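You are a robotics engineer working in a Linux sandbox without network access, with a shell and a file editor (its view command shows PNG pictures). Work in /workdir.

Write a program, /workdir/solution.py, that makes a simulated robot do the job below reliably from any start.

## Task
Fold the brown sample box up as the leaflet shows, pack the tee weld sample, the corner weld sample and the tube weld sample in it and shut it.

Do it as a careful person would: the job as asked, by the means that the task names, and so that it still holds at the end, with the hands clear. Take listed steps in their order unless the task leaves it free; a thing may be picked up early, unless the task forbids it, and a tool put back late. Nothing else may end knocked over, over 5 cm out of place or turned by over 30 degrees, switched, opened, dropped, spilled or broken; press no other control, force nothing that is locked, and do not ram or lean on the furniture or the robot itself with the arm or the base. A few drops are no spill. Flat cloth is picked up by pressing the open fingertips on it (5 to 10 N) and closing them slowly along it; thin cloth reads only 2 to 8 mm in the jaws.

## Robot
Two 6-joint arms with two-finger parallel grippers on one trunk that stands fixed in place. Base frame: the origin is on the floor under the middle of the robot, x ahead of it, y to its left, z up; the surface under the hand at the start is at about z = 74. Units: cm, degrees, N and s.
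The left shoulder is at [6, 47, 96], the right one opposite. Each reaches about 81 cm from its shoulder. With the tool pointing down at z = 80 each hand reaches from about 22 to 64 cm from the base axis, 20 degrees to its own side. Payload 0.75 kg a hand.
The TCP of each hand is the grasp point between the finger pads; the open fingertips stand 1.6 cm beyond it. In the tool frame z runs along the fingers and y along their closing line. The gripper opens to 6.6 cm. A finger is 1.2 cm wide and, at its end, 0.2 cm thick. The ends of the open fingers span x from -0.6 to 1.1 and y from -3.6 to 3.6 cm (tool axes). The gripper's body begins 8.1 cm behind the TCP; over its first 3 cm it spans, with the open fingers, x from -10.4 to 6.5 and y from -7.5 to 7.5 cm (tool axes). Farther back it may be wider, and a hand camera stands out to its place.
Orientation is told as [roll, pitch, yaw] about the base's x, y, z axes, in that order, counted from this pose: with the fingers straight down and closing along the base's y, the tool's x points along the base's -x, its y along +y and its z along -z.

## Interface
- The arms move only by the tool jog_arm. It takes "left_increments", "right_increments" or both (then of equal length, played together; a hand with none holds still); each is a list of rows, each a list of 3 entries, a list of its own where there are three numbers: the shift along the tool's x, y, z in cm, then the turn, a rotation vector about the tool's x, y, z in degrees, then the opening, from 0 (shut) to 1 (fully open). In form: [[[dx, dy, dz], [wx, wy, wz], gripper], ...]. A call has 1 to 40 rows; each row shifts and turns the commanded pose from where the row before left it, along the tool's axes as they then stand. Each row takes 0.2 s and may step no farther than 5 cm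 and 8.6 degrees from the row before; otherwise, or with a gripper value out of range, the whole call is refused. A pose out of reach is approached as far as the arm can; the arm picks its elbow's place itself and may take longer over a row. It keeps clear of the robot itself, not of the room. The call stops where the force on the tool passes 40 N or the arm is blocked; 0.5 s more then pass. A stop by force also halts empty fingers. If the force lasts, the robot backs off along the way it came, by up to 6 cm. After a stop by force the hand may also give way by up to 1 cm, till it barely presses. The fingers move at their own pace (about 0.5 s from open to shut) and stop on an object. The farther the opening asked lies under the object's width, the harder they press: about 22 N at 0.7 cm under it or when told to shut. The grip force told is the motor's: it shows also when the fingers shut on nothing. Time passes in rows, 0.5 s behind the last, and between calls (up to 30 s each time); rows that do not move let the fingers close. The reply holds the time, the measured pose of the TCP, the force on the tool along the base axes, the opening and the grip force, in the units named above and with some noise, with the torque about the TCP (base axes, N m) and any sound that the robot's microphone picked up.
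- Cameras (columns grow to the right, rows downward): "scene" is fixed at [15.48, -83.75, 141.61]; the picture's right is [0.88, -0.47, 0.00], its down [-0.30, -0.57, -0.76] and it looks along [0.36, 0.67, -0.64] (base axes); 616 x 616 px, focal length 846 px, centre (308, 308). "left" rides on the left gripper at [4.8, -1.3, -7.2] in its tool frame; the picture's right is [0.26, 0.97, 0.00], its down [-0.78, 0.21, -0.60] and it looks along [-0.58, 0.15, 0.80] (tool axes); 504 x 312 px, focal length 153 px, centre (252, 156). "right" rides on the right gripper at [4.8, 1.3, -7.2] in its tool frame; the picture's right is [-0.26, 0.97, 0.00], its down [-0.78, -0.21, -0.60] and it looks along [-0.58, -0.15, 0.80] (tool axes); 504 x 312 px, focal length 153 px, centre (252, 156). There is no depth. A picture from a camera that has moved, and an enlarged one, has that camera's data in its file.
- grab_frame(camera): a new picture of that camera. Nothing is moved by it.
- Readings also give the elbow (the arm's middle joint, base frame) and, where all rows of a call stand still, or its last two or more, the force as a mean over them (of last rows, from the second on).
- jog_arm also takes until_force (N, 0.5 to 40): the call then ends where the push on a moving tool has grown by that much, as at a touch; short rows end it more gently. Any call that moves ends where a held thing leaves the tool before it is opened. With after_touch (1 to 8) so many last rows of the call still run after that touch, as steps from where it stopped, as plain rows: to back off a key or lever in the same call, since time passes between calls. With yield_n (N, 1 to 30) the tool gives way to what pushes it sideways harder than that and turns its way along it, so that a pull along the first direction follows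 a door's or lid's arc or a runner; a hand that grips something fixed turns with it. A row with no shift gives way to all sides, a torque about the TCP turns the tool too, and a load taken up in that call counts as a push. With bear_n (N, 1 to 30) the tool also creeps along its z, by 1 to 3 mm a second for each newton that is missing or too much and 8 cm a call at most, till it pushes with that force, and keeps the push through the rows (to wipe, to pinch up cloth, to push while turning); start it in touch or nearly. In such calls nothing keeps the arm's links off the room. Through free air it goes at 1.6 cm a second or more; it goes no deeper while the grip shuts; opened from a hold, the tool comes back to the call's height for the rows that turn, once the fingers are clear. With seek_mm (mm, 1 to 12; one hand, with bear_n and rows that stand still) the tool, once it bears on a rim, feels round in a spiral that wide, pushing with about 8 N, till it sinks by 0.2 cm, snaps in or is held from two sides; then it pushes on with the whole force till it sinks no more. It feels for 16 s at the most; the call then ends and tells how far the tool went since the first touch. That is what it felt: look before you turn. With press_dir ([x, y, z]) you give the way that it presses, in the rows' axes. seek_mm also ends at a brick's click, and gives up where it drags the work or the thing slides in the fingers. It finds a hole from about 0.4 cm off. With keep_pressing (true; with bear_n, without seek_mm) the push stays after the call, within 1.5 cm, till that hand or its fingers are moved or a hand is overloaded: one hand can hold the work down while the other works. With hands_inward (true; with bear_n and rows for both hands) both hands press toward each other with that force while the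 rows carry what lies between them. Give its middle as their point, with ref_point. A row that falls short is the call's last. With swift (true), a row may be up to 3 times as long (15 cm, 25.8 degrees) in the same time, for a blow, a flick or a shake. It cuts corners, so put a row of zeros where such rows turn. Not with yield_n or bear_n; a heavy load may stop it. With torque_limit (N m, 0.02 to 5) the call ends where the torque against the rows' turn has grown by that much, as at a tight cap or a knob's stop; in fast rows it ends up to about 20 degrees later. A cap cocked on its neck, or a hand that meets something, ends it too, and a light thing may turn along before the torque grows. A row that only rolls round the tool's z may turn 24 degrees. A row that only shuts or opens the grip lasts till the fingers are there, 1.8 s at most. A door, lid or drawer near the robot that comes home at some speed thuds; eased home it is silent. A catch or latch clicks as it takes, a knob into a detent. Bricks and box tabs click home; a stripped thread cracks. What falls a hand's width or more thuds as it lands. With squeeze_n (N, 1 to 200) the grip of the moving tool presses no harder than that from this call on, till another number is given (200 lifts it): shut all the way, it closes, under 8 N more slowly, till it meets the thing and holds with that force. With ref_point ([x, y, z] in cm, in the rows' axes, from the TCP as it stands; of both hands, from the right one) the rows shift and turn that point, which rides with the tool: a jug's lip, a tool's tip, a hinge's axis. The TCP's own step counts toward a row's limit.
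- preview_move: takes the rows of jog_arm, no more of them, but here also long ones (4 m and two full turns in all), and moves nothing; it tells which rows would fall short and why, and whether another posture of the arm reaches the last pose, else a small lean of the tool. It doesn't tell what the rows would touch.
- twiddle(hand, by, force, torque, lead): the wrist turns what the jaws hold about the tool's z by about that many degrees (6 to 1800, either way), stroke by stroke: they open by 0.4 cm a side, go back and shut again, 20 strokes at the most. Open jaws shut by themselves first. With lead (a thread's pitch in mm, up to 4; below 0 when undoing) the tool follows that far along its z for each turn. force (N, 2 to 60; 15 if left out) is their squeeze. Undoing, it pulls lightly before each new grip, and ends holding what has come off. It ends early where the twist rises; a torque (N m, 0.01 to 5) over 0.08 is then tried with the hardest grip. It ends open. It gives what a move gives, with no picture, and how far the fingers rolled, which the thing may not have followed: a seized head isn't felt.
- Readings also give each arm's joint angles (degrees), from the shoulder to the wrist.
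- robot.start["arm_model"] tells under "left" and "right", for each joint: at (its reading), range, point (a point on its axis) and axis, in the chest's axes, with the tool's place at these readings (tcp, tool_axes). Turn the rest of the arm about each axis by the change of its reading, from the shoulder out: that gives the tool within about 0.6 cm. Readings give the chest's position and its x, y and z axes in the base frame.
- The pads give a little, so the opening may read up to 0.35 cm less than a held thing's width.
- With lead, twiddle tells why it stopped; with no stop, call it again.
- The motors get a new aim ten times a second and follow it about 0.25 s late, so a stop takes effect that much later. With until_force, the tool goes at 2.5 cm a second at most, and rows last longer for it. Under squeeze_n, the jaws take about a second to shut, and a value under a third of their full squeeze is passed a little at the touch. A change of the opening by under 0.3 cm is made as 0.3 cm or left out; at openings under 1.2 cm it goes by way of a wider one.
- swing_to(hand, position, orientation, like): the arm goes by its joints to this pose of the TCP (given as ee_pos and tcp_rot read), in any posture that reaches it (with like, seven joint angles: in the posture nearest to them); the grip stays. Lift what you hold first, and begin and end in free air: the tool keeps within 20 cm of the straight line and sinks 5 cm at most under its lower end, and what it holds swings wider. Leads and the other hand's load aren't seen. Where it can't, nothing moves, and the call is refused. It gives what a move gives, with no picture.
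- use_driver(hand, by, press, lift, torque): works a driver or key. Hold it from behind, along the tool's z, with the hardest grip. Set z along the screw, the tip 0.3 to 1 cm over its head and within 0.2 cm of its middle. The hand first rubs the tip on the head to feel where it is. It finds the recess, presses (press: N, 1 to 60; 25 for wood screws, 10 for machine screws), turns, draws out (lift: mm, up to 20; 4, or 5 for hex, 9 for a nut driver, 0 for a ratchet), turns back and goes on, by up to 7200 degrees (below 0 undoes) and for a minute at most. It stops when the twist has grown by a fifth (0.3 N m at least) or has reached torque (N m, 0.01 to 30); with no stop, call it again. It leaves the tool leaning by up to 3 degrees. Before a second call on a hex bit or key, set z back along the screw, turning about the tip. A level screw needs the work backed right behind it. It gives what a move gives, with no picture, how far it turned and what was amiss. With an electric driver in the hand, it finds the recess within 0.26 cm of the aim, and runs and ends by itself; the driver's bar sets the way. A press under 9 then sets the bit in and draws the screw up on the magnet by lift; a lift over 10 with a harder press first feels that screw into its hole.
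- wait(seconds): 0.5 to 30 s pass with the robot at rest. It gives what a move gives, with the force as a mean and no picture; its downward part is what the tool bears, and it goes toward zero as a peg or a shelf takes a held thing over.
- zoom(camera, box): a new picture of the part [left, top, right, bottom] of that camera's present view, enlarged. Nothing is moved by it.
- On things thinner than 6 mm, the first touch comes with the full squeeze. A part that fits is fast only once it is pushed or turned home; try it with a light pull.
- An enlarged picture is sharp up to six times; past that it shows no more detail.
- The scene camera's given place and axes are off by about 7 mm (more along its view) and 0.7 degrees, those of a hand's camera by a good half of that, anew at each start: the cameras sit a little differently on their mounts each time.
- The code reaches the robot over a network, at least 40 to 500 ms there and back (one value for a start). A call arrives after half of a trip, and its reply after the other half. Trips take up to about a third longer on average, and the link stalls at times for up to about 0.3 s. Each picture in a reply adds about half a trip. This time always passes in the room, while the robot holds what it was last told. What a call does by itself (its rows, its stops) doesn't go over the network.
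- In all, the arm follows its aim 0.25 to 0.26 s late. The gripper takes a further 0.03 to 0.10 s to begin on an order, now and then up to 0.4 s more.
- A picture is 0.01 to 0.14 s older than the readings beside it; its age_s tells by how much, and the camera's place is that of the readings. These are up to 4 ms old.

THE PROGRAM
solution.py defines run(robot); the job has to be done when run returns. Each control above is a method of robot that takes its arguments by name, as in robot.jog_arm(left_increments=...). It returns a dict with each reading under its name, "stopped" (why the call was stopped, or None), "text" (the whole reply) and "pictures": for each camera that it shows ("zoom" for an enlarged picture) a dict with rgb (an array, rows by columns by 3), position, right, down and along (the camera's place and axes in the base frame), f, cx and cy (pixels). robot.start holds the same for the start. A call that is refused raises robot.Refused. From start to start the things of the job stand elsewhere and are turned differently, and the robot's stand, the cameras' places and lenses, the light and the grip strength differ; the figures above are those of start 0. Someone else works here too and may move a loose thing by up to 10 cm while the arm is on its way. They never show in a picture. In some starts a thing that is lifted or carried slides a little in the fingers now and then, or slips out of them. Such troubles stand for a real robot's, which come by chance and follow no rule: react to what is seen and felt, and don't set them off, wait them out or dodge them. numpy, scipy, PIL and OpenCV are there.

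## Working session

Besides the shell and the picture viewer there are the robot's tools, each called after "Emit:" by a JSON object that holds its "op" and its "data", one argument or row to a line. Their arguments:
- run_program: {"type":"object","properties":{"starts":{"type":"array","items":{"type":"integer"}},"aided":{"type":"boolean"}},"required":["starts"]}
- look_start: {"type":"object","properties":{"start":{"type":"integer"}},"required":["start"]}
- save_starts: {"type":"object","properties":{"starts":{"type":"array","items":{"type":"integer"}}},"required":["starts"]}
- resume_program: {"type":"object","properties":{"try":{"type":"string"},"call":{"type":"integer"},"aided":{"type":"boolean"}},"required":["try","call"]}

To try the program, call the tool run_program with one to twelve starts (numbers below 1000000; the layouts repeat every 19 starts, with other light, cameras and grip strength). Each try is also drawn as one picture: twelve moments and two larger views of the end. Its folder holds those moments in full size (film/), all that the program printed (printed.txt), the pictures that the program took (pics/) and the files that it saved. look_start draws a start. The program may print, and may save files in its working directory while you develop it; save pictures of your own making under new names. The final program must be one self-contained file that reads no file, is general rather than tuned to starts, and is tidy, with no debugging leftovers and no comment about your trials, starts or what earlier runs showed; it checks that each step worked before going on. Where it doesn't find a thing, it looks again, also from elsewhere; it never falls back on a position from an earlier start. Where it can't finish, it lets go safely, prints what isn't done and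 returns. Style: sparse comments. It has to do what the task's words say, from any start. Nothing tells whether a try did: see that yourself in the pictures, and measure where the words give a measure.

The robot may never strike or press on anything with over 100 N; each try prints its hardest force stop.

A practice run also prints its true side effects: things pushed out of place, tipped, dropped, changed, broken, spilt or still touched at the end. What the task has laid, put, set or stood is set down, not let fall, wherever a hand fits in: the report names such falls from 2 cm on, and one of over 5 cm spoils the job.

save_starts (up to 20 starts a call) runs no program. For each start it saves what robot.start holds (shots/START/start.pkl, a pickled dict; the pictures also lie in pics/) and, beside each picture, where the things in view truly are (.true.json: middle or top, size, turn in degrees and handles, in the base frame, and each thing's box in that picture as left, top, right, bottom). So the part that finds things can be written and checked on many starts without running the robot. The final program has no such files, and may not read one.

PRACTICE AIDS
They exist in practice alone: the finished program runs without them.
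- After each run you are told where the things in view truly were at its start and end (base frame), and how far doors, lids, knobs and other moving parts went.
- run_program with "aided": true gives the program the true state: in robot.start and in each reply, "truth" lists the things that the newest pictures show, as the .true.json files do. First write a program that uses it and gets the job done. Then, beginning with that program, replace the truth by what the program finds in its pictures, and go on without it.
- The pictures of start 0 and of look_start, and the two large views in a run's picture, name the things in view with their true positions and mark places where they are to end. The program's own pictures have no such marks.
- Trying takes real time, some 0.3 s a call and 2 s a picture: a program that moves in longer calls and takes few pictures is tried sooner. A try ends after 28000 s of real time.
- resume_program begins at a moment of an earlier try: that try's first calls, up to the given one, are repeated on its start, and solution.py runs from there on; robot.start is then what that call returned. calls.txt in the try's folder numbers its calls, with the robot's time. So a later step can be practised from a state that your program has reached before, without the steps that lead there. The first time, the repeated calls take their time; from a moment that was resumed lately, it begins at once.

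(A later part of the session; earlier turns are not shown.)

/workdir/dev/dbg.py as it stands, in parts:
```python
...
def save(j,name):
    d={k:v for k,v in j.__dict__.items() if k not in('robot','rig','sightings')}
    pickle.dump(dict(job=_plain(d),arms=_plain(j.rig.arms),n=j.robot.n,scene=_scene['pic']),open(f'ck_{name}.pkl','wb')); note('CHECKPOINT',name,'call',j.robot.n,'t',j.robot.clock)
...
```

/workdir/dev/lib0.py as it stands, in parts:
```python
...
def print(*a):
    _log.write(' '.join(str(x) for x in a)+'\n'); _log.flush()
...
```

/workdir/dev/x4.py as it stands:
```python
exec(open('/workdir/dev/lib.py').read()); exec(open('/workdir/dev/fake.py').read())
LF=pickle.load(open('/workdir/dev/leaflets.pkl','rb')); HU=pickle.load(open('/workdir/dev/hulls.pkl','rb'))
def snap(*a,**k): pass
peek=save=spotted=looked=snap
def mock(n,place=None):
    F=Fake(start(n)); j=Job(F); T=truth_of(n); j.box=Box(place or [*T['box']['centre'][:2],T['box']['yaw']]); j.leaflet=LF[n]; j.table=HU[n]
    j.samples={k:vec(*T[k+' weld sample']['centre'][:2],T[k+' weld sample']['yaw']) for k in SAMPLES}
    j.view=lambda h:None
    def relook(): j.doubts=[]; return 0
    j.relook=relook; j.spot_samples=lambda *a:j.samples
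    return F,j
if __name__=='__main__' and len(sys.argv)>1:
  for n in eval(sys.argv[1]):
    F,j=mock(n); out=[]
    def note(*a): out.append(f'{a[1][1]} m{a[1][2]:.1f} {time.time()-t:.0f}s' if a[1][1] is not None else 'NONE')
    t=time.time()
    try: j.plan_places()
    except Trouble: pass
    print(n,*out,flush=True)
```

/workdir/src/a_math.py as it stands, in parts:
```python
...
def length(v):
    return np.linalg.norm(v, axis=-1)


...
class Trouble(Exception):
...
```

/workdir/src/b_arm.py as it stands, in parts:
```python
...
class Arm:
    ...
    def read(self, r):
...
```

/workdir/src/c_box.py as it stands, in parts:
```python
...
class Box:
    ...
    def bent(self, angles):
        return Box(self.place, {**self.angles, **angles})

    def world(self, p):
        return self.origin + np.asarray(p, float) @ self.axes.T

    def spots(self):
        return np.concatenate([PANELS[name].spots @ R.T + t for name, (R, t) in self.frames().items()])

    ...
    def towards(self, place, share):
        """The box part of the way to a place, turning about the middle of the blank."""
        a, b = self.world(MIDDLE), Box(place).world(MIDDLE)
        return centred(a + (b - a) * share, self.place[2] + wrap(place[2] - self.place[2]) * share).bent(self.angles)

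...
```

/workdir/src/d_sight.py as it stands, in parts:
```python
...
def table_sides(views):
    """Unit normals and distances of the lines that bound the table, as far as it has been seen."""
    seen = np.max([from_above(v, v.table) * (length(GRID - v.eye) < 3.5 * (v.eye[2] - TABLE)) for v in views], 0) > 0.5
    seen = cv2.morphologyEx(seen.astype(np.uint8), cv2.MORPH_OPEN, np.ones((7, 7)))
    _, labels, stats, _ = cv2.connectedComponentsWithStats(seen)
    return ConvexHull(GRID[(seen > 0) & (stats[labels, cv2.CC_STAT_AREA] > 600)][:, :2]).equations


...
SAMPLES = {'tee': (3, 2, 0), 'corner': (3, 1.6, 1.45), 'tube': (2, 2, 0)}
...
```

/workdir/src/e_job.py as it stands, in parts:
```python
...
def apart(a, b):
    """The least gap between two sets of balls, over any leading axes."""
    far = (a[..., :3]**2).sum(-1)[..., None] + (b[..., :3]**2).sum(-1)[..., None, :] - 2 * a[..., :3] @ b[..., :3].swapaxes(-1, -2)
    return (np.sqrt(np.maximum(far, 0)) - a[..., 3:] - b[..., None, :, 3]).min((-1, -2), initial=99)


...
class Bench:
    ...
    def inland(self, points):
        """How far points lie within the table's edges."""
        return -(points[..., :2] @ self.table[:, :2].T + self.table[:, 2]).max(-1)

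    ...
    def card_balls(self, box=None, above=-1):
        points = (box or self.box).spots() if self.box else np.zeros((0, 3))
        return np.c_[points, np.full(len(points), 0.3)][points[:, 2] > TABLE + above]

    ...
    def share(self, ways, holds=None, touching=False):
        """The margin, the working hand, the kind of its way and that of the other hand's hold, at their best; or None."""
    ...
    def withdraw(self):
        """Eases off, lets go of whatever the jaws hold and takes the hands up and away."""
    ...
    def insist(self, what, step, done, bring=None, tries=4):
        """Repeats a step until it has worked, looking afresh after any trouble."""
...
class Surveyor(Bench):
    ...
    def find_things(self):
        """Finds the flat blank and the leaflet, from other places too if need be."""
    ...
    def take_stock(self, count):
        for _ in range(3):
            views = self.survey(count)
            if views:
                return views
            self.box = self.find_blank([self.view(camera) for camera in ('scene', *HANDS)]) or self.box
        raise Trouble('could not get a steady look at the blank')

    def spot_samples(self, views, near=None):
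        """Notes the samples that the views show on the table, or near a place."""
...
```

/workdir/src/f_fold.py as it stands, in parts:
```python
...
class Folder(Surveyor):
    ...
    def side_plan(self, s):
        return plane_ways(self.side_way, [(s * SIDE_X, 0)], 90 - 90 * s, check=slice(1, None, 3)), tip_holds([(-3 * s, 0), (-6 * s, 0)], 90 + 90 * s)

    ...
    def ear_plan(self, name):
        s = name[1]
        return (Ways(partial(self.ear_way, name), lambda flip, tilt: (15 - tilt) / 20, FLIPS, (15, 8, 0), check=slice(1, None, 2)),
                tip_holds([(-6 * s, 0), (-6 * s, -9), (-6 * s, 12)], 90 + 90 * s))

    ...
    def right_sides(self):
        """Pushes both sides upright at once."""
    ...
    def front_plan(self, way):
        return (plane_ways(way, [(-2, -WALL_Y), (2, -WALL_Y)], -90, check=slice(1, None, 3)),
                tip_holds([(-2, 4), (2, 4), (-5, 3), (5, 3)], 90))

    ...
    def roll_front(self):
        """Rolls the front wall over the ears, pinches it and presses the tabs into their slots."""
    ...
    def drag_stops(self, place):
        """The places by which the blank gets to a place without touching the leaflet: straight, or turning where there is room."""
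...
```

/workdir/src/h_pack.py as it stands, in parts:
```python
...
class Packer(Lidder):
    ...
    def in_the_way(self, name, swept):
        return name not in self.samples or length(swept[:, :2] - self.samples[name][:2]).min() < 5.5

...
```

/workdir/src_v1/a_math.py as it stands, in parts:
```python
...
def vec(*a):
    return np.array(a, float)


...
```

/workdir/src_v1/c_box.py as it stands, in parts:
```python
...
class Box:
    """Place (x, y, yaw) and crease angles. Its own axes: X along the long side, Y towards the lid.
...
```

```bash
cd /workdir && cat src/d_sight.py; cat dev/lib.py; ls -d runs/* | tail -3; ls runs/$(ls -t runs | head -1)
```

```text
# ---------------------------------------------------------------- pictures

FINGER_EDGES = [[(0.96, 3.27, 1.61), (1.52, 4.31, -1.)], [(0.96, 3.27, 1.61), (-0.06, 3.27, 1.61)],
                [(-0.06, 3.27, 1.61), (-0.96, 3.51, -1.)]]


def sample(image, uv, order=1):
    return map_coordinates(image, [uv[..., 1] - 0.5, uv[..., 0] - 0.5], order=order)


class View:
    """A picture, sorted into card and table, with the pose that its camera is believed to have."""

    def __init__(self, picture, arm=None):
        self.f, self.centre, self.arm = picture['f'], vec(picture['cx'], picture['cy']), arm
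        self.eye = vec(*picture['position'])
        self.axes = np.stack([picture['right'], picture['down'], picture['along']], 1)
        self.given = (self.eye, self.axes)
        if arm:
            p, R = arm.told
            self.q, self.gap = arm.q, arm.gap
            self.given = ((self.eye - p) @ R - TIP, R.T @ self.axes)
        self.rgb = picture['rgb'].astype(np.float32)
        r, g, b = cv2.split(cv2.GaussianBlur(self.rgb, (0, 0), 0.7))
        total = r + g + b + 1
        self.card = (r - b > 0.1 * total) & (r > g) & (g > b) & (r > 45)
        self.table = (g - r > 0.06 * total) & (b - r > 0.05 * total) & (total > 90)
        self.brown = self.card & (r - b > 0.15 * total)
        self.paper = (r >= b - 0.02 * total) & (r - b < 0.12 * total) & (total > 270)
        tints = (((g + b) / 2 - r) / total, self.table), ((r - b) / total, self.card)
        self.ground = np.max([tint / np.median(np.r_[tint[mask], [0.2] * 200]) * 2.5 - 0.9 for tint, mask in tints], 0).clip(0, 1).astype(np.float32)
        self.kind = self.card.astype(np.float32) - self.table
        self.tone = self.rgb[..., 0] - 0.3 * self.rgb[..., 2]

    def pose(self, mount, offset=None):
        eye, axes_ = self.given[0] + mount[:3], turn(mount[3:]) @ self.given[1]
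        if self.arm:
            p, R = self.arm.fk(self.q + offset)
            eye, axes_ = p + R @ eye, R @ axes_
        return eye, axes_

    def project(self, points, pose=None):
        eye, axes_ = pose or (self.eye, self.axes)
        d = (points - eye) @ axes_
        return self.centre + self.f * d[..., :2] / np.maximum(d[..., 2:], 0.01)

    def rays(self, uv):
        return np.c_[(uv - self.centre) / self.f, np.ones(len(uv))] @ self.axes.T

    def shows(self, uv, margin=0):
        return ((uv > margin) & (uv < vec(*self.card.shape[::-1]) - margin)).all(-1)

    def agreement(self, frames):
        """How many more pixels show card than table where the panels would be."""
        mask = np.zeros(self.kind.shape, np.uint8)
        for name, (R, t) in frames.items():
            corners = PANELS[name].corners @ R.T + t
            if ((corners - self.eye) @ self.axes[:, 2]).min() > 1:
                cv2.fillConvexPoly(mask, self.project(corners).astype(np.int32), 1)
        return self.kind[mask > 0].sum()

    def outline(self, frames):
        """Rim points that should stand out against the table: panel index, flat point, pixel and outward normal."""
        index, flat, here, beside, out = [], [], [], [], []
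        for i, (name, (R, t)) in enumerate(frames.items()):
            rim, normals = PANELS[name].rim, PANELS[name].rim_normals
            along = np.cross(UP, normals)
            away = np.cross(along, rim - (self.eye - t) @ R)
            away *= np.sign((away * normals).sum(1))[:, None]
            points = rim + np.outer(np.sign(away[:, 2]), UP * HALF_CARD)
            index += [i] * len(rim)
            flat.append(points)
            for store, p in ((here, points), (beside, points + 0.01 * along), (out, points + 1e-3 * away)):
                store.append(self.project(p @ R.T + t))
        index, flat, uv = np.array(index), np.concatenate(flat), np.concatenate(here)
        n = (np.concatenate(beside) - uv)[:, ::-1] * [1, -1]
        n *= (np.sign((n * (np.concatenate(out) - uv)).sum(1)) / (np.linalg.norm(n, axis=1) + 1e-9))[:, None]
        keep = self.shows(uv, 4)
        for step in (0.5, 3.5):
            keep[keep] = np.isinf(card_depth(frames, self.eye, self.rays(uv[keep] + step * n[keep])))
        return index[keep], flat[keep], uv[keep], n[keep]

    def edges(self, uv, n, reach):
        """The nearest step from card to table along each normal: how far off, and whether there is one."""
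        s = np.arange(-reach - 3, reach + 3.1, 0.5)
        line = uv[:, None] + n[:, None] * s[:, None]
        kind, tone = sample(self.kind, line, 0), sample(self.tone, line)
        drop = np.maximum(tone[:, 5:-7] - tone[:, 7:-5], 0) * (kind[:, 1:-11] > 0) * (kind[:, 11:-1] < 0)
        s = s[6:-6]
        nearest = s[np.where(drop > 4, np.abs(s), np.inf).argmin(1)]
        drop = drop * (np.abs(s - nearest[:, None]) < 3.1)
        weight = np.maximum(drop - 0.6 * drop.max(1, initial=0)[:, None], 0)
        return weight @ s / (weight.sum(1) + 1e-9), drop.max(1, initial=0) > 4


def align(views, model, spread, reaches):
    """Fits model(x) -> (box, camera poses) to the outlines. Gives x, its covariance, and outline points matched and missed."""
    x, spread = np.zeros(len(spread)), np.array(spread, float)
    for reach in reaches:
        box, poses = model(x)
        frames, pairs = box.frames(), []
        for view, pose in zip(views, poses):
            view.eye, view.axes = pose
            index, flat, uv, n = view.outline(frames)
            off, found = view.edges(uv, n, reach)
            pairs.append((index[found], flat[found], (uv + n * off[:, None])[found], n[found]))
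        scale = max(0.5, reach / 5)

        def misses(x):
            box, poses = model(x)
            R, t = map(np.array, zip(*box.frames().values()))
            return np.concatenate([((view.project(np.einsum('nij,nj->ni', R[index], flat) + t[index], pose) - uv) * n).sum(1)
                                   for view, pose, (index, flat, uv, n) in zip(views, poses, pairs)])

        for _ in range(3):
            miss = misses(x)
            weight = 1 / (scale**2 + miss**2) / 4
            J = np.array([misses(x + 1e-3 * e) - miss for e in np.eye(len(x))]).T * 1e3
            cover = np.linalg.inv(J.T * weight @ J + np.diag(spread**-2))
            x = x - cover @ (J.T * weight @ miss + x / spread**2)
    box, poses = model(x)
    frames, matched, missed = box.frames(), 0, 0
    for view, pose in zip(views, poses):
        view.eye, view.axes = pose
        _, _, uv, n = view.outline(frames)
        off, found = view.edges(uv, n, 2)
        matched += (found & (np.abs(off) < 1.2)).sum()
        missed += ((sample(view.kind, uv - 3 * n, 0) < 0) | (sample(view.kind, uv + 3 * n, 0) > 0)).sum()
    return x, cover, matched, missed


def place_camera(view, box, shift=2., twist=4., reaches=(40, 25, 15, 8, 4, 2, 2)):
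    eye, axes_ = view.eye, view.axes
    return align([view], lambda x: (box, [(eye + x[:3], turn(x[3:]) @ axes_)]), [shift] * 3 + [twist] * 3, reaches)


def place_box(views, box, loose=(), shift=1., reaches=(16, 8, 4, 2, 2)):
    """The box as the views show it; loose tells how many degrees each uncertain crease may be off."""
    loose, poses = dict(loose), [(view.eye, view.axes) for view in views]

    def model(x):
        return Box(box.place + x[:3], {**box.angles, **{k: box.angles[k] + d for k, d in zip(loose, x[3:])}}), poses

    x, cover, matched, missed = align(views, model, [shift, shift, 4 * shift, *loose.values()], reaches)
    return model(x)[0], matched, missed


def likeliest(views, boxes):
    """The box that covers the card best; the first one unless another is clearly better."""
    scores = np.array([sum(view.agreement(frames) for view in views) for frames in map(Box.frames, boxes)])
    changes = [sum(abs(a - boxes[0].angles[k]) for k, a in box.angles.items()) for box in boxes]
    return boxes[np.argmax(scores - 2 * np.array(changes))]


def search_box(views, box):
    for step, count, twist in ((3, 4, 15), (1, 2, 5)):
        shifts = step * np.arange(-count, count + 1)
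        box = likeliest(views, [Box(box.place + d, box.angles) for d in product(shifts, shifts, twist * np.arange(-2, 3))])
    return box


GRID = np.stack(np.meshgrid(np.arange(0, 110, 0.5), np.arange(-75, 75, 0.5), [TABLE], indexing='ij'), -1)[:, :, 0]


def from_above(view, image, height=0.):
    return sample(image.astype(np.float32), view.project(GRID + UP * height))


def table_sides(views):
    """Unit normals and distances of the lines that bound the table, as far as it has been seen."""
    seen = np.max([from_above(v, v.table) * (length(GRID - v.eye) < 3.5 * (v.eye[2] - TABLE)) for v in views], 0) > 0.5
    seen = cv2.morphologyEx(seen.astype(np.uint8), cv2.MORPH_OPEN, np.ones((7, 7)))
    _, labels, stats, _ = cv2.connectedComponentsWithStats(seen)
    return ConvexHull(GRID[(seen > 0) & (stats[labels, cv2.CC_STAT_AREA] > 600)][:, :2]).equations


def blank_guesses(views):
    """The likeliest place of the flat blank, and the likeliest with the lid the other way."""
    seen = sum(from_above(view, view.kind) for view in views)
    seen = np.pad(np.clip(seen, -1, 1), 54)
    cells = np.stack(np.meshgrid(*[np.arange(-54, 55) / 2] * 2, [0.], indexing='ij'), -1)[:, :, 0]
    guesses = []
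    for yaw in range(0, 360, 4):
        shape = sum(panel.holds(cells @ rz(yaw)) for panel in PANELS.values()).clip(0, 1).astype(np.float32)
        score = cv2.matchTemplate(seen, 2 * shape - cv2.dilate(shape, np.ones((11, 11))), cv2.TM_CCORR)
        guesses.append((score.max(), *GRID[np.unravel_index(score.argmax(), score.shape)][:2], wrap(yaw)))
    best = max(guesses)
    return [Box(g[1:]) for g in (best, max(g for g in guesses if abs(wrap(g[3] - best[3])) > 120))]


def find_leaflet(views):
    """Balls that cover the leaflet's board, known by its two large drawings and its foot on the table."""
    across = np.arange(-20.5, 21, 0.5)
    drawn = (np.abs(across + 9.7) < 5) | (np.abs(across - 10.4) < 5)
    rows = [('table', 0, -1.2, across), ('paper', 0, 0.9, across), ('brown', 4, 2.3, across[drawn]), ('paper', 4, 2.3, across[~drawn])]
    maps = [np.pad(np.max([from_above(v, getattr(v, kind), z) for v in views], 0), 44) for kind, z, _, _ in rows]
    best = (0.,)
    for yaw in range(-180, 1, 3):
        score = 1
        for seen, (_, _, back, line) in zip(maps, rows):
            cells = np.round(2 * np.c_[line, np.full(len(line), back)] @ rz(yaw)[:2, :2].T).astype(int) + 44
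            kernel = np.zeros((89, 89), np.float32)
            kernel[tuple(cells.T)] = 1
            score = score * cv2.matchTemplate(seen, kernel / kernel.sum(), cv2.TM_CCORR)
        best = max(best, (score.max(), *GRID[np.unravel_index(score.argmax(), score.shape)], yaw))
    note('leaflet', np.round(best, 2))
    if best[0] < 0.15:
        return np.zeros((0, 4))
    face = np.array([(a, 0.5 * b + 2, 0.866 * b - 1) for a in np.linspace(-19, 19, 11) for b in np.linspace(1, 28, 8)])
    return np.c_[vec(*best[1:4]) + face @ rz(best[4]).T, np.full(len(face), 3.3)]


SAMPLES = {'tee': (3, 2, 0), 'corner': (3, 1.6, 1.45), 'tube': (2, 2, 0)}


def sample_parts(name):
    """The corners of a sample's plate and of its upright part."""
    a, b, y = SAMPLES[name]
    upright = rz(np.arange(0, 360, 20))[..., 0] * 1.3 if name == 'tube' else np.array(list(product((-a, a), (y - 0.15, y + 0.15), [0])))
    return np.array(list(product((-a, a), (-b, b), (0, 0.3)))), np.r_[upright, upright + 2 * UP]


def sample_pattern(eye, name, yaw):
    """Weights, a millimetre apart on the table, that reward table or card round the sample's shape and punish them within."""
    shape = np.zeros((121, 121), np.uint8)
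    for part, value in zip(sample_parts(name), (3, 1)):
        corners = part @ rz(-yaw)
        flat = (eye + (corners - eye) * eye[2] / (eye[2] - corners[:, 2:]))[:, 1::-1]
        cv2.fillConvexPoly(shape, cv2.convexHull(np.round(160 * (flat + 6)).astype(np.int32)), value, shift=4)
    within = cv2.erode(shape, np.ones((3, 3))).astype(np.float32)
    around = (cv2.dilate(shape, np.ones((9, 9))) > 0) & (shape == 0)
    return (around / around.sum() - 2 * within / within.sum()).astype(np.float32)


def fit_sample(views, name, spot):
    """How well a sample matches the views near a spot, near 1 at best, and its place."""
    place, cells = vec(*spot[:2], 0), np.moveaxis(np.mgrid[-80:81, -80:81, :1][..., 0], 0, -1) / 10
    for twists in (np.arange(0, {'tee': 180, 'corner': 360, 'tube': 90}[name], 10), np.arange(-8, 9, 2)):
        origin = vec(*place[:2], TABLE)
        patches = [sample(view.ground, view.project(origin + cells)) for view in views]
        match = np.mean([[cv2.matchTemplate(patch, sample_pattern(view.eye - origin, name, place[2] + twist), cv2.TM_CCORR)
                          for twist in twists] for view, patch in zip(views, patches)], 0)
        k, i, j = np.unravel_index(match.argmax(), match.shape)
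        place = place + (i / 10 - 2, j / 10 - 2, twists[k])
    return match.max(), name, place


def find_samples(views, box, allowed):
    """The places of the samples that the views show, within the allowed cells of the grid."""
    radius = length(np.mgrid[-10:11, -10:11].T / 2)
    disc, ring = ((k / k.sum()).astype(np.float32) for k in (radius < 1.6, (radius > 4) & (radius < 5)))
    maps = [from_above(view, view.ground, 0.5) for view in views]
    hints = np.array([(1 - cv2.filter2D(m, -1, disc))**3 * cv2.filter2D(m, -1, ring) for m in maps])
    hint, found, frames = np.sort(hints, 0)[-3:].mean(0) * allowed, {}, box.frames()
    for _ in range(7):
        cell = np.unravel_index(hint.argmax(), hint.shape)
        if hint[cell] < 0.1:
            break
        spot = GRID[cell] + UP
        hint[length(GRID - GRID[cell]) < 3.5] = 0
        clear = [(h, v) for h, v in zip(hints[:, cell[0], cell[1]], views)
                 if v.shows(v.project(spot), 12) and card_depth(frames, v.eye, (spot - v.eye)[None])[0] > 1]
        chosen = [v for _, v in sorted(clear, key=lambda c: -c[0] * c[1].f / length(spot - c[1].eye))[:4]]
        if chosen:
            fits = [fit_sample(chosen, name, spot[:2]) for name in SAMPLES]
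            match, name, place = max(fits, key=lambda f: f[0])
            note('   sample?', spot[:2], len(chosen), name, place, vec(*[f[0] for f in fits]))
            if match > found.get(name, (0.5,))[0]:
                found[name] = (match, place)
    return {name: place for name, (_, place) in found.items()}


def finger_edges(views):
    """Points on the edges of the open fingers: where they are on the hand, their pixels and normals."""
    view = views[0]
    image = np.median([v.rgb[..., 1] for v in views], 0)
    ends = np.array([np.multiply(edge, [1, s, 1]) - TIP for s in (1, -1) for edge in FINGER_EDGES])
    points = ends[:, :1] + np.linspace(0.2, 0.7, 8)[:, None] * (ends[:, 1:] - ends[:, :1])
    inside = np.repeat([[(0.35, 3.6 * s, 0.3) - TIP] for s in (1, -1)], 3, 0)
    best = None
    for rise in np.arange(-1.2, 1.3, 0.2):
        pose = (view.given[0] + view.given[1][:, 2] * rise, view.given[1])
        uv = view.project(points, pose)
        n = np.array([unit(line[-1] - line[0])[::-1] * [1, -1] for line in uv])[:, None]
        n = n * np.sign(((uv - view.project(inside, pose)) * n).sum(-1))[..., None]
        shifts = np.stack(np.meshgrid(*[np.arange(-26, 27.)] * 2), -1).reshape(-1, 1, 1, 2)
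        score = (sample(image, uv + shifts + 1.5 * n) - sample(image, uv + shifts - 1.5 * n)).clip(-40, 40).mean((1, 2))
        if best is None or score.max() > best[0]:
            best = (score.max(), uv + shifts[score.argmax()], n)
    _, uv, n = best
    s = np.arange(-3, 3.1, 0.25)
    line = sample(image, uv[..., None, :] + n[..., None, :] * s[:, None])
    rise = line[..., 4:] - line[..., :-4]
    weight = np.maximum(rise - 0.6 * rise.max(-1, keepdims=True), 1e-9)
    return points, uv + n * (weight @ s[2:-2] / weight.sum(-1))[..., None], n


def calibrate(arms, sightings, boxes):
    """Joint offsets, camera mounts and the blank's places from (view, covariance, index of the place) sightings."""
    fingers = {h: finger_edges([v for v, _, _ in sightings if v.arm is arms[h] and v.gap > 6.4]) for h in HANDS}
    first = {h: next(v for v, _, _ in sightings if v.arm is arms[h]) for h in HANDS}
    noise = np.diag([0.08] * 3 + [0.2] * 3)**2
    whiten = [np.linalg.cholesky(np.linalg.inv(cover + noise)).T for _, cover, _ in sightings]
    spread = np.tile([2.5] * 6 + [0.5] * 3 + [0.4] * 3, 2)

    def misses(x):
        own = dict(zip(HANDS, x[:24].reshape(2, 2, 6)))
        out = [x[:24] / spread]
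        for (view, _, k), W in zip(sightings, whiten):
            box, (offset, mount) = Box(boxes[k].place + x[24 + 3 * k:27 + 3 * k]), own[view.arm.name]
            eye, axes_ = view.pose(mount, offset)
            out.append(W @ np.r_[boxes[k].world(box.local(eye)) - view.eye, turn_of(boxes[k].axes @ box.axes.T @ axes_ @ view.axes.T)])
        for h, (points, uv, n) in fingers.items():
            view, mount = first[h], own[h][1]
            out.append(((view.project(points, (view.given[0] + mount[:3], turn(mount[3:]) @ view.given[1])) - uv) * n).sum(-1).ravel() / 2)
        return np.concatenate(out)

    fit = least_squares(misses, np.zeros(24 + 3 * len(boxes)), loss='soft_l1', f_scale=1.5)
    for h, (offset, mount) in zip(HANDS, fit.x[:24].reshape(2, 2, 6)):
        arms[h].offset, arms[h].mount = offset, mount
    note('calibrated', fit.cost, 'of', len(fit.fun), fit.x)
    return [Box(box.place + d) for box, d in zip(boxes, fit.x[24:].reshape(-1, 3))]


import sys,os,glob,pickle,json
def note(*a): print(*a)
for _f in sorted(glob.glob('/workdir/src/*.py')): exec(compile(open(_f).read().replace('angle > 155','angle > 955'),_f,'exec'))
np.set_printoptions(precision=2,suppress=True,linewidth=200)
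def start(n): return pickle.load(open(f'/workdir/shots/{n}/start.pkl','rb'))
def newest(): return max(glob.glob('/workdir/runs/*'),key=os.path.getmtime)
import time
def truth_of(n):
    t=json.load(open(f'/workdir/shots/{n}/pics/000_scene.true.json'))['things']
    for k in ('left','right'): t+=json.load(open(f'/workdir/shots/{n}/pics/000_{k}.true.json'))['things']
    return {x['name'].replace('brown sample box ','').replace('brown sample box','box'):x for x in t}
def draw(v,box,k=1):
    im=cv2.resize(v.rgb.astype(np.uint8),None,fx=k,fy=k,interpolation=cv2.INTER_CUBIC)
    i,f,uv,n=v.outline(box.frames()); off,ok=v.edges(uv,n,2)
    for u,o,g in zip(uv,off,ok): cv2.circle(im,(int(u[0]*k),int(u[1]*k)),1,(0,255,0) if g and abs(o)<1.2 else (255,0,0),-1)
    return im
def sheet(ims,cols,w=None,path='/tmp/m.png'):
    if w: ims=[cv2.resize(i,(w,int(i.shape[0]*w/i.shape[1])),interpolation=cv2.INTER_AREA) for i in ims]
    H=max(i.shape[0] for i in ims);W=max(i.shape[1] for i in ims); out=np.zeros((H*((len(ims)+cols-1)//cols),W*cols,3),np.uint8)
    for k,i in enumerate(ims): out[k//cols*H:k//cols*H+i.shape[0],k%cols*W:k%cols*W+i.shape[1]]=i
    cv2.imwrite(path,out[...,::-1])
runs/075_start8
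runs/076_start8
runs/077_start8
calls.txt
ck_ready.pkl
film
film.png
log.txt
pics
printed.txt
solution.py
```

```bash
cd /workdir
cat > dev/x5.py <<'E'
import sys
sys.argv=sys.argv[:1]
exec(open('/workdir/dev/x4.py').read())
F,j=mock(8)
angles={**WALLS, 'front': 44, **dict.fromkeys(EARS, -20)}
j.box=Box((41.5,1,-36),angles)
plans={**{f'side{s}':j.side_plan(s) for s in SIDES},**{f'{n[0][0]}e{n[1]}':j.ear_plan(n) for n in EARS},'raise':j.front_plan(j.raise_way),'roll':j.front_plan(j.roll_way)}
j.leaflet=np.zeros((0,4))
print(list(plans))
for yaw in (-24,-36,-48,-60):
  for x in (35,38,41,44):
    for y in (-8,-4,0,4,8):
      j.box=Box((x,y,yaw),angles)
      r=[j.share(*p) for p in plans.values()]
      print(yaw,x,y,' '.join(f'{c[1][0]}{c[0]:.1f}' if c else ' -- ' for c in r))
E
time python3 dev/x5.py
```

```text
['side1', 'side-1', 'be-1', 'fe-1', 'be1', 'fe1', 'raise', 'roll']
-24 35 -8 r2.3 l1.1 l1.7 l1.0 r2.6 r3.0 r2.9 r2.9
-24 35 -4 r2.3 l1.1 r2.6 l1.6  --  r3.0 r3.0 r2.9
-24 35 0 r2.3 l1.1 l1.6 l1.6  --  r3.0 r3.0 r3.0
-24 35 4 r2.3 l1.1 l1.6 l1.6 l0.4 r2.1 r3.0 r2.8
-24 35 8 r1.8 l1.1 l1.6 l1.3 l2.0  --  r2.9 r1.0
-24 38 -8 r1.9 l1.4 l2.3  --  r0.7 r3.0 r2.9 r2.9
-24 38 -4 r1.9 l1.7 l2.5 l2.0  --  r3.0 r3.0 r2.9
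-24 38 0 r1.9 l1.7 l2.5 r2.9  --  r3.0 r3.0 r2.9
-24 38 4 r2.3 r1.7 l2.1 r2.3  --  r0.8 r3.0 r2.0
-24 38 8 r0.3 l1.2 l2.1 l1.3 l0.2  --  r1.6  -- 
-24 41 -8 r1.9 l1.7 l2.5  --   --  r2.9 r2.9 r2.9
-24 41 -4 r1.9 l1.7 l2.5 l2.1  --  r3.0 r2.6 r2.9
-24 41 0 r2.3 l1.2 l2.5 l2.4  --  r1.6 r3.0 r2.7
-24 41 4 r0.9 l1.2 l2.1 r2.6  --   --  r2.6 r1.0
-24 41 8  --  l1.2 l1.3 l1.3  --   --   --   -- 
-24 44 -8 r1.9 l1.7 l2.5  --   --  r3.0 r2.6 r2.9
-24 44 -4 r2.3 l1.2 l2.5 l0.9  --  r1.9 r2.6 r2.8
-24 44 0 r0.9 l1.2 l2.1 l1.6  --   --  r3.0 r1.9
-24 44 4  --  l1.2 l2.0 l1.6  --   --  r1.9 r1.0
-24 44 8  --  l0.8 l1.0 l0.6  --   --   --   -- 
-36 35 -8 r1.9 l1.4 l2.5 l1.4 r3.0 r3.0 r2.9 r3.0
-36 35 -4 r1.9 l1.7 l2.3 l1.4 r1.9 r3.0 r3.0 r3.0
-36 35 0 r2.3 l1.7 l2.5 r1.4  --  r3.0 r3.0 r3.0
-36 35 4 r2.3 l1.7 l2.4 l1.4  --  r3.0 r3.0 r2.7
-36 35 8 r2.3 l1.7 l2.0 l1.4 l1.0 r2.2 r3.0 r1.5
-36 38 -8 r1.7 l1.7 l2.6 l1.8 r2.3 r3.0 r2.6 r3.0
-36 38 -4 r1.7 l1.7 l2.5 l1.8  --  r3.0 r3.0 r3.0
-36 38 0 r2.3 l1.7 l2.5 l1.9  --  r3.0 r3.0 r3.0
-36 38 4 r2.3 l1.7 l2.5 l1.9  --  r2.8 r3.0 r2.4
-36 38 8 r2.1 l1.0 l2.0 l1.9  --  r0.3 r1.6  -- 
-36 41 -8 r1.7 l1.7 l2.5 l0.7 r0.0 r3.0 r2.6 r2.9
-36 41 -4 r2.3 l1.7 l2.5 l2.4  --  r3.0 r3.0 r3.0
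-36 41 0 r2.3 l1.7 l2.5 l2.4  --  r3.0 r3.0 r2.9
-36 41 4 r2.3 l1.4 l2.1 l1.6  --  r1.0 r3.0 r1.1
-36 41 8 r0.5 l1.2 l2.1 l1.6  --   --   --   -- 
-36 44 -8 r1.9 l0.8 l2.5  --   --  r3.0 r2.5 r2.8
-36 44 -4 r1.9 l1.7 l2.5 l2.4  --  r3.0 r2.6 r3.0
-36 44 0 r2.3 l1.5 l2.1 l2.1  --  r1.3 r3.0 r1.7
-36 44 4 r0.9 l1.2 l2.1 l2.0  --   --  r1.3  -- 
-36 44 8  --  l1.2 l1.0 l1.1  --   --   --   -- 
-48 35 -8 r1.4 l1.8 l3.0 l1.6 r2.8 r3.0 r2.6 r0.9
-48 35 -4 r1.4 l1.7 l2.5 l1.6 r3.0 r3.0 r3.0 r0.9
-48 35 0 r1.9 l1.7 l2.5 l1.6 r1.3 r3.0 r3.0 r0.9
-48 35 4 r1.9 l1.7 l2.5 l1.6  --  r3.0 r3.0 r0.3
-48 35 8 r2.3 l1.7 l2.5 l1.6  --  r3.0 r3.0  -- 
-48 38 -8 r1.7 l1.7 l2.5 l3.0 r3.0 r3.0 r2.6 r2.8
-48 38 -4 r1.7 l1.7 l2.5 l2.6 r1.9 r3.0 r2.6 r2.2
-48 38 0 r1.7 l1.7 l2.5 l2.1  --  r3.0 r3.0 r1.4
-48 38 4 r1.9 l1.7 l2.5 l2.1  --  r3.0 r3.0 r0.5
-48 38 8 r2.3 l1.7 l2.1 l1.6  --  r2.5 r2.8 r0.3
-48 41 -8 r1.7 l1.3 l2.3 l2.3 r2.1 r3.0 r2.6 r2.8
-48 41 -4 r1.7 l1.7 l2.5 l2.4  --  r3.0 r2.6 r2.4
-48 41 0 r1.9 l1.7 l2.5 l2.4  --  r3.0 r2.6 r1.5
-48 41 4 r2.3 l1.7 l2.5 l2.4  --  r2.9 r3.0 r0.9
-48 41 8 r2.3 l1.7 l2.1 l1.6  --  r1.2 r1.3  -- 
-48 44 -8 r1.7  --  l2.5 l1.1  --  r3.0 r2.6 r2.8
-48 44 -4 r1.9 l1.7 l2.5 l2.4  --  r3.0 r2.6 r2.8
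-48 44 0 r1.9 l1.7 l2.5 l2.4  --  r2.9 r2.6 r2.1
-48 44 4 r2.3 l1.7 l2.1 l1.6  --  r1.7 r2.2 r0.7
-48 44 8 r0.8 l1.2 l2.0 l1.6  --   --   --   -- 
-60 35 -8 r1.6 l1.8 l3.0 l2.3 r3.0 r3.0 r2.5  -- 
-60 35 -4 r1.6 l1.7 l2.8 l2.3 r3.0 r3.0 r2.6  -- 
-60 35 0 r1.6 l1.7 l2.5 l2.3 r3.0 r3.0 r2.6  -- 
-60 35 4 r1.9 l1.7 l2.5 l1.7 r0.6 r3.0 r2.6  -- 
-60 35 8 r1.9 l1.7 l2.5 l1.6  --  r3.0 r2.6  -- 
-60 38 -8 r1.7 l1.8 l2.8 l3.0 r2.8 r3.0 r2.6  -- 
-60 38 -4 r1.7 l1.7 l2.5 l3.0 r3.0 r3.0 r2.6  -- 
-60 38 0 r1.7 l1.7 l2.5 l2.6 r1.6 r3.0 r2.6  -- 
-60 38 4 r1.7 l1.7 l2.5 l2.4  --  r3.0 r3.0  -- 
-60 38 8 r1.9 l1.7 l2.1 l2.1  --  r3.0 r2.9  -- 
-60 41 -8 r1.7 l1.0 l2.5 l3.0 r3.0 r3.0 r2.6 r0.3
-60 41 -4 r1.7 l1.7 l2.5 l2.4 r1.8 r3.0 r2.6 r0.3
-60 41 0 r1.7 l1.7 l2.5 l2.4  --  r3.0 r2.6 r0.3
-60 41 4 r1.9 l1.7 l2.5 l2.4  --  r3.0 r2.6 r0.3
-60 41 8 r2.3 l1.7 l2.1 l1.6  --  r3.0 r2.9 r0.2
-60 44 -8 r1.7  --  l1.4 l2.2 r1.9 r3.0 r1.8 r1.8
-60 44 -4 r1.7 l1.7 l2.5 l2.4  --  r3.0 r2.6 r1.3
-60 44 0 r1.9 l1.7 l2.5 l2.4  --  r3.0 r3.0 r1.8
-60 44 4 r2.5 l1.7 l2.1 l1.8  --  r3.0 r3.0 r0.0
-60 44 8 r1.8 l1.7 l2.1 l1.6  --  r1.8 r1.1  -- 
real	0m23.477s
user	0m21.647s
sys	0m1.837s
```

```bash
cd /workdir && cat > src/i_all.py <<'E'
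# ---------------------------------------------------------------- the whole job

class Job(Packer):
    def choose_place(self, angles, liked, feet, plans):
        """The place nearest to the liked one where the table bears the feet and the hands can do the steps."""
        now, best = self.box, (-np.inf, None)
        self.box = Box(now.place, angles)
        plans = [plan() for plan in plans]
        changes = np.array(list(product(np.arange(-12, 12.1, 1.5), np.arange(-18, 18.1, 1.5), range(-24, 25, 6))))
        for cost, place in sorted(zip(length(changes / (7, 7, 20)), liked + changes), key=lambda c: c[0]):
            if 2 - cost <= best[0]:
                break
            self.box = Box(place, angles)
            if self.inland(self.box.world(feet)).min() > 0 and apart(self.card_balls(), self.leaflet) > 1:
                margin = 2
                for i, plan in enumerate(plans):
                    margin = min(margin, (self.share(*plan) or [-np.inf])[0])
                    if margin - cost <= best[0]:
                        plans.insert(0, plans.pop(i))
                        break
                else:
                    best = (margin - cost, place, margin)
        self.box = now
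        note('place', best)
        if best[1] is None:
            raise Trouble('there is no room to fold the box')
        return best[1]

    def plan_places(self, side=1):
        """Where each stage is done: with the lid pointing ahead and to the left or, failing that, to the right."""
        def liked(x, y, yaw):
            return vec(x, y * side, 90 + side * (yaw - 90))

        def feet(*points):
            return [(s * x, y, 0) for x, y in points for s in SIDES]

        places, tray, base = {}, {**WALLS, **TRAY}, feet((6, -3.5), (6, 20))
        try:
            places['ears'] = self.choose_place({**WALLS, **dict.fromkeys(EARS, -20)}, liked(37.5, -5, -42), feet((15, -2), (15, 2), (9, -5.5)), [
                *[partial(self.side_plan, s) for s in SIDES], *[partial(self.ear_plan, name) for name in EARS]])
            places['front'] = self.choose_place({**WALLS, 'front': 44}, places['ears'], feet((3, -16.5)),
                                                [partial(self.front_plan, way) for way in (self.raise_way, self.roll_way)])
            places['back'] = self.choose_place(tray, liked(38, 0, -36), base, [self.tilt_plan])
            places['leaves'] = self.choose_place({**tray, 'back': 42}, liked(34, -6, -36), base,
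                                                 [partial(plan, name) for plan in (self.bend_plan, self.crease_plan) for name in LEAVES])
            places['lid'] = self.choose_place({**tray, 'back': 40, 'flap': 60, **dict.fromkeys(LEAVES[:2], 95)}, liked(35, -1, -33),
                                              feet((6, -5.5)), [self.shut_plan])
        except Trouble:
            if side < 0:
                raise
            return self.plan_places(-1)
        return places

    def bring(self, stage, within):
        """Drags or carries the box to the place for a stage, unless it is near enough."""
        place = self.places[stage]
        for _ in range(8):
            if self.box.off(place) < within:
                return
            (self.carry if self.locked else self.drag)(place)
            within = max(within, 1.3)
        raise Trouble('the box does not come to its place')

    def settle(self, stage):
        self.insist('bring the box within reach', partial(self.bring, stage, 0), lambda: self.box.off(self.places[stage]) < 1.3)
        return partial(self.bring, stage)

    def clear_the_way(self):
        stops = [self.box.place, *self.drag_stops(self.places['ears']), *self.places.values()]
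        swept = np.concatenate([Box(a).towards(b, t).bent(TRAY if i >= len(stops) - 4 else {}).spots()[::2]
                                for i, (a, b) in enumerate(zip(stops, stops[1:])) for t in np.linspace(0, 1, 9)])
        for name in SAMPLES:
            self.insist('put the %s sample aside' % name, partial(self.park, name, swept), lambda: not self.in_the_way(name, swept), tries=6)

    def reached(self, name, angle):
        return lambda: self.box.angles[name] > angle

    def prepare(self):
        self.find_things()
        views = self.take_stock(4)
        self.table = table_sides(views)
        self.spot_samples(views)
        self.places = self.plan_places()
        save(self, 'survey')
        self.clear_the_way()
        save(self, 'cleared')
        self.settle('ears')
        self.take_stock(4)

    def fold_sides(self):
        bring = partial(self.bring, 'ears')
        for s in SIDES:
            self.insist('fold a side up', partial(self.fold_side, s), self.reached(('side', s), 76), bring)
        save(self, 'sides')
        for name in EARS:
            self.insist('fold an ear in', partial(self.fold_ear, name), self.reached(name, 62), bring)

    def fold_front(self):
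        bring = self.settle('front')
        self.insist('raise the front wall', self.raise_front, self.reached('front', 28), bring)
        save(self, 'raised')
        self.insist('lock the front wall', self.lock_front, lambda: self.locked, bring)

    def lock_front(self):
        if self.whim or min(self.box.angles['side', s] for s in SIDES) < 82:
            self.right_sides()
        self.roll_front()

    def fold_back(self):
        self.insist('raise the back wall', self.raise_back, lambda: self.box.angles['back'] + self.box.angles['base'] > 30, partial(self.bring, 'back'))

    def fold_leaf(self, name):
        (self.bend if self.box.angles[name] < 24 else self.crease)(name)

    def fold_leaves(self):
        for least in ((24, 24, 24), (86, 86, 50)):
            for name, angle in zip(LEAVES, least):
                self.insist('fold the wings and the flap', partial(self.fold_leaf, name), self.reached(name, angle),
                            partial(self.bring, 'leaves') if self.box.angles['base'] < 10 else None)
            save(self, 'leaves%d' % angle)

    def pack_all(self):
        self.insist('set the tray down', self.lower, lambda: self.box.angles['base'] < 10)
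        self.settle('lid')
        save(self, 'carried')
        for name in SAMPLES:
            self.insist('pack the %s sample' % name, partial(self.pack, name), partial(self.packed, name), tries=7)

    def shut_lid(self):
        self.insist('shut the lid', self.shut, lambda: min(self.box.angles['back'], self.box.angles['lid']) > 78, tries=2)
        self.withdraw()


STAGES = {'finding the things': Job.prepare, 'folding the sides and ears': Job.fold_sides, 'locking the front wall': Job.fold_front,
          'raising the back wall': Job.fold_back, 'folding the wings and the flap': Job.fold_leaves,
          'packing the samples': Job.pack_all, 'shutting the lid': Job.shut_lid}


def run(robot):
    job, left = Job(robot), list(STAGES)
    try:
        while left:
            STAGES[left[0]](job)
            left.pop(0)
    except Trouble as trouble:
        print('Gave up: %s. Not done: %s.' % (trouble, ', '.join(left)))
        try:
            job.withdraw()
        except Trouble:
            print('The hands could not draw back fully.')


E
time (python3 dev/x4.py "range(0,19,2)" > /tmp/a.txt & python3 dev/x4.py "range(1,19,2)" > /tmp/b.txt; wait); sort -n /tmp/a.txt /tmp/b.txt
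```

```text
0 [ 37.5  -5.  -42. ] m1.8 0s [ 37.5  -5.  -42. ] m2.0 1s [ 38.   0. -36.] m2.0 1s [ 32.5  -7.5 -36. ] m2.0 2s [ 35.  -1. -33.] m2.0 3s
1 [ 37.5  -5.  -42. ] m1.8 0s [ 45.   1. -30.] m1.8 4s [ 38.   0. -36.] m2.0 4s [ 34.  -6. -42.] m1.8 5s [ 35.  -1. -33.] m2.0 5s
2 [ 37.5  -5.  -42. ] m1.8 0s [ 43.5   1.  -42. ] m2.0 1s [ 38.   0. -36.] m2.0 1s [ 32.5  -6.  -42. ] m2.0 2s [ 35.  -1. -33.] m2.0 2s
3 [ 37.5  -5.  -42. ] m1.8 0s [ 40.5  -2.  -42. ] m2.0 1s [ 38.   0. -36.] m2.0 1s [ 32.5  -7.5 -36. ] m2.0 2s [ 35.  -1. -33.] m2.0 2s
4 [ 37.5  -5.  -42. ] m1.8 0s [ 45.   1. -30.] m1.8 4s [ 38.   0. -36.] m2.0 4s [ 32.5  -6.  -42. ] m2.0 4s [ 35.  -1. -33.] m2.0 5s
5 [ 37.5  -5.  -42. ] m1.8 0s [ 45.   1. -30.] m1.8 3s [ 38.   0. -36.] m2.0 3s [ 32.5  -6.  -42. ] m2.0 4s [ 35.  -1. -33.] m2.0 4s
6 [ 37.5  -5.  -42. ] m1.8 0s [ 45.   1. -30.] m1.8 3s [ 38.   0. -36.] m2.0 3s [ 34.  -6. -42.] m1.8 4s [ 35.  -1. -33.] m2.0 4s
7 [ 37.5  -5.  -48. ] m1.8 1s [ 39.  -5. -42.] m2.0 1s [ 38.   0. -36.] m2.0 1s [ 32.5  -7.5 -36. ] m1.9 3s [ 35.  -1. -33.] m2.0 3s
8 [ 37.5  -5.  -42. ] m1.8 0s [ 40.5  -2.  -42. ] m2.0 1s [ 38.   0. -36.] m2.0 1s [ 32.5  -7.5 -36. ] m1.9 2s [ 35.  -1. -33.] m2.0 2s
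9 [ 36.  -5. -36.] m1.8 2s [ 36.  -5. -36.] m2.0 2s [ 38.   0. -36.] m2.0 2s [ 32.5  -7.5 -36. ] m2.0 3s [ 35.  -1. -33.] m2.0 3s
10 [ 36.   11.5 -48. ] m1.6 3s NONE [ 43.5   6.5 240. ] m0.8 10s [ 43.5   6.5 234. ] m2.0 11s [ 38.    1.5 222. ] m2.0 11s [ 34.   9. 222.] m2.0 12s [ 36.5   2.5 207. ] m2.0 12s
11 [ 37.5  -5.  -42. ] m1.8 0s [ 45.   1. -30.] m1.8 3s [ 38.   0. -36.] m2.0 3s [ 34.  -6. -42.] m1.8 5s [ 35.  -1. -33.] m2.0 5s
12 [ 37.5  -5.  -42. ] m1.8 0s [ 37.5  -5.  -42. ] m2.0 1s [ 38.   0. -36.] m2.0 1s [ 32.5  -7.5 -36. ] m1.9 2s [ 35.  -1. -33.] m2.0 2s
13 [ 37.5  -5.  -42. ] m1.8 0s [ 39.  -5. -42.] m2.0 1s [ 38.   0. -36.] m2.0 1s [ 32.5  -7.5 -36. ] m1.9 2s [ 35.  -1. -33.] m2.0 2s
14 [ 37.5  -5.  -48. ] m1.8 1s [ 39.  -5. -42.] m2.0 1s [ 38.   0. -36.] m2.0 1s [ 32.5  -7.5 -36. ] m1.9 2s [ 35.  -1. -33.] m2.0 3s
15 [ 37.5  -5.  -42. ] m1.8 0s [ 39.  -5. -42.] m2.0 0s [ 38.   0. -36.] m2.0 0s [ 32.5  -7.5 -36. ] m2.0 2s [ 35.  -1. -33.] m2.0 2s
16 [ 37.5  -5.  -42. ] m1.8 0s [ 37.5  -5.  -42. ] m2.0 1s [ 38.   0. -36.] m2.0 1s [ 32.5  -7.5 -36. ] m2.0 2s [ 35.  -1. -33.] m2.0 2s
17 [ 37.5  -3.5 -48. ] m1.8 2s [ 43.5  -2.  -36. ] m2.0 2s [ 38.   0. -36.] m2.0 2s [ 35.5  -7.5 -48. ] m2.0 3s [ 36.5  -1.  -33. ] m2.0 4s
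18 [ 37.5  -5.  -42. ] m1.8 0s [ 42.  -2. -36.] m2.0 1s [ 38.   0. -36.] m2.0 1s [ 32.5  -6.  -42. ] m2.0 2s [ 35.  -1. -33.] m2.0 2s
real	0m36.175s
user	1m2.247s
sys	0m3.904s
```

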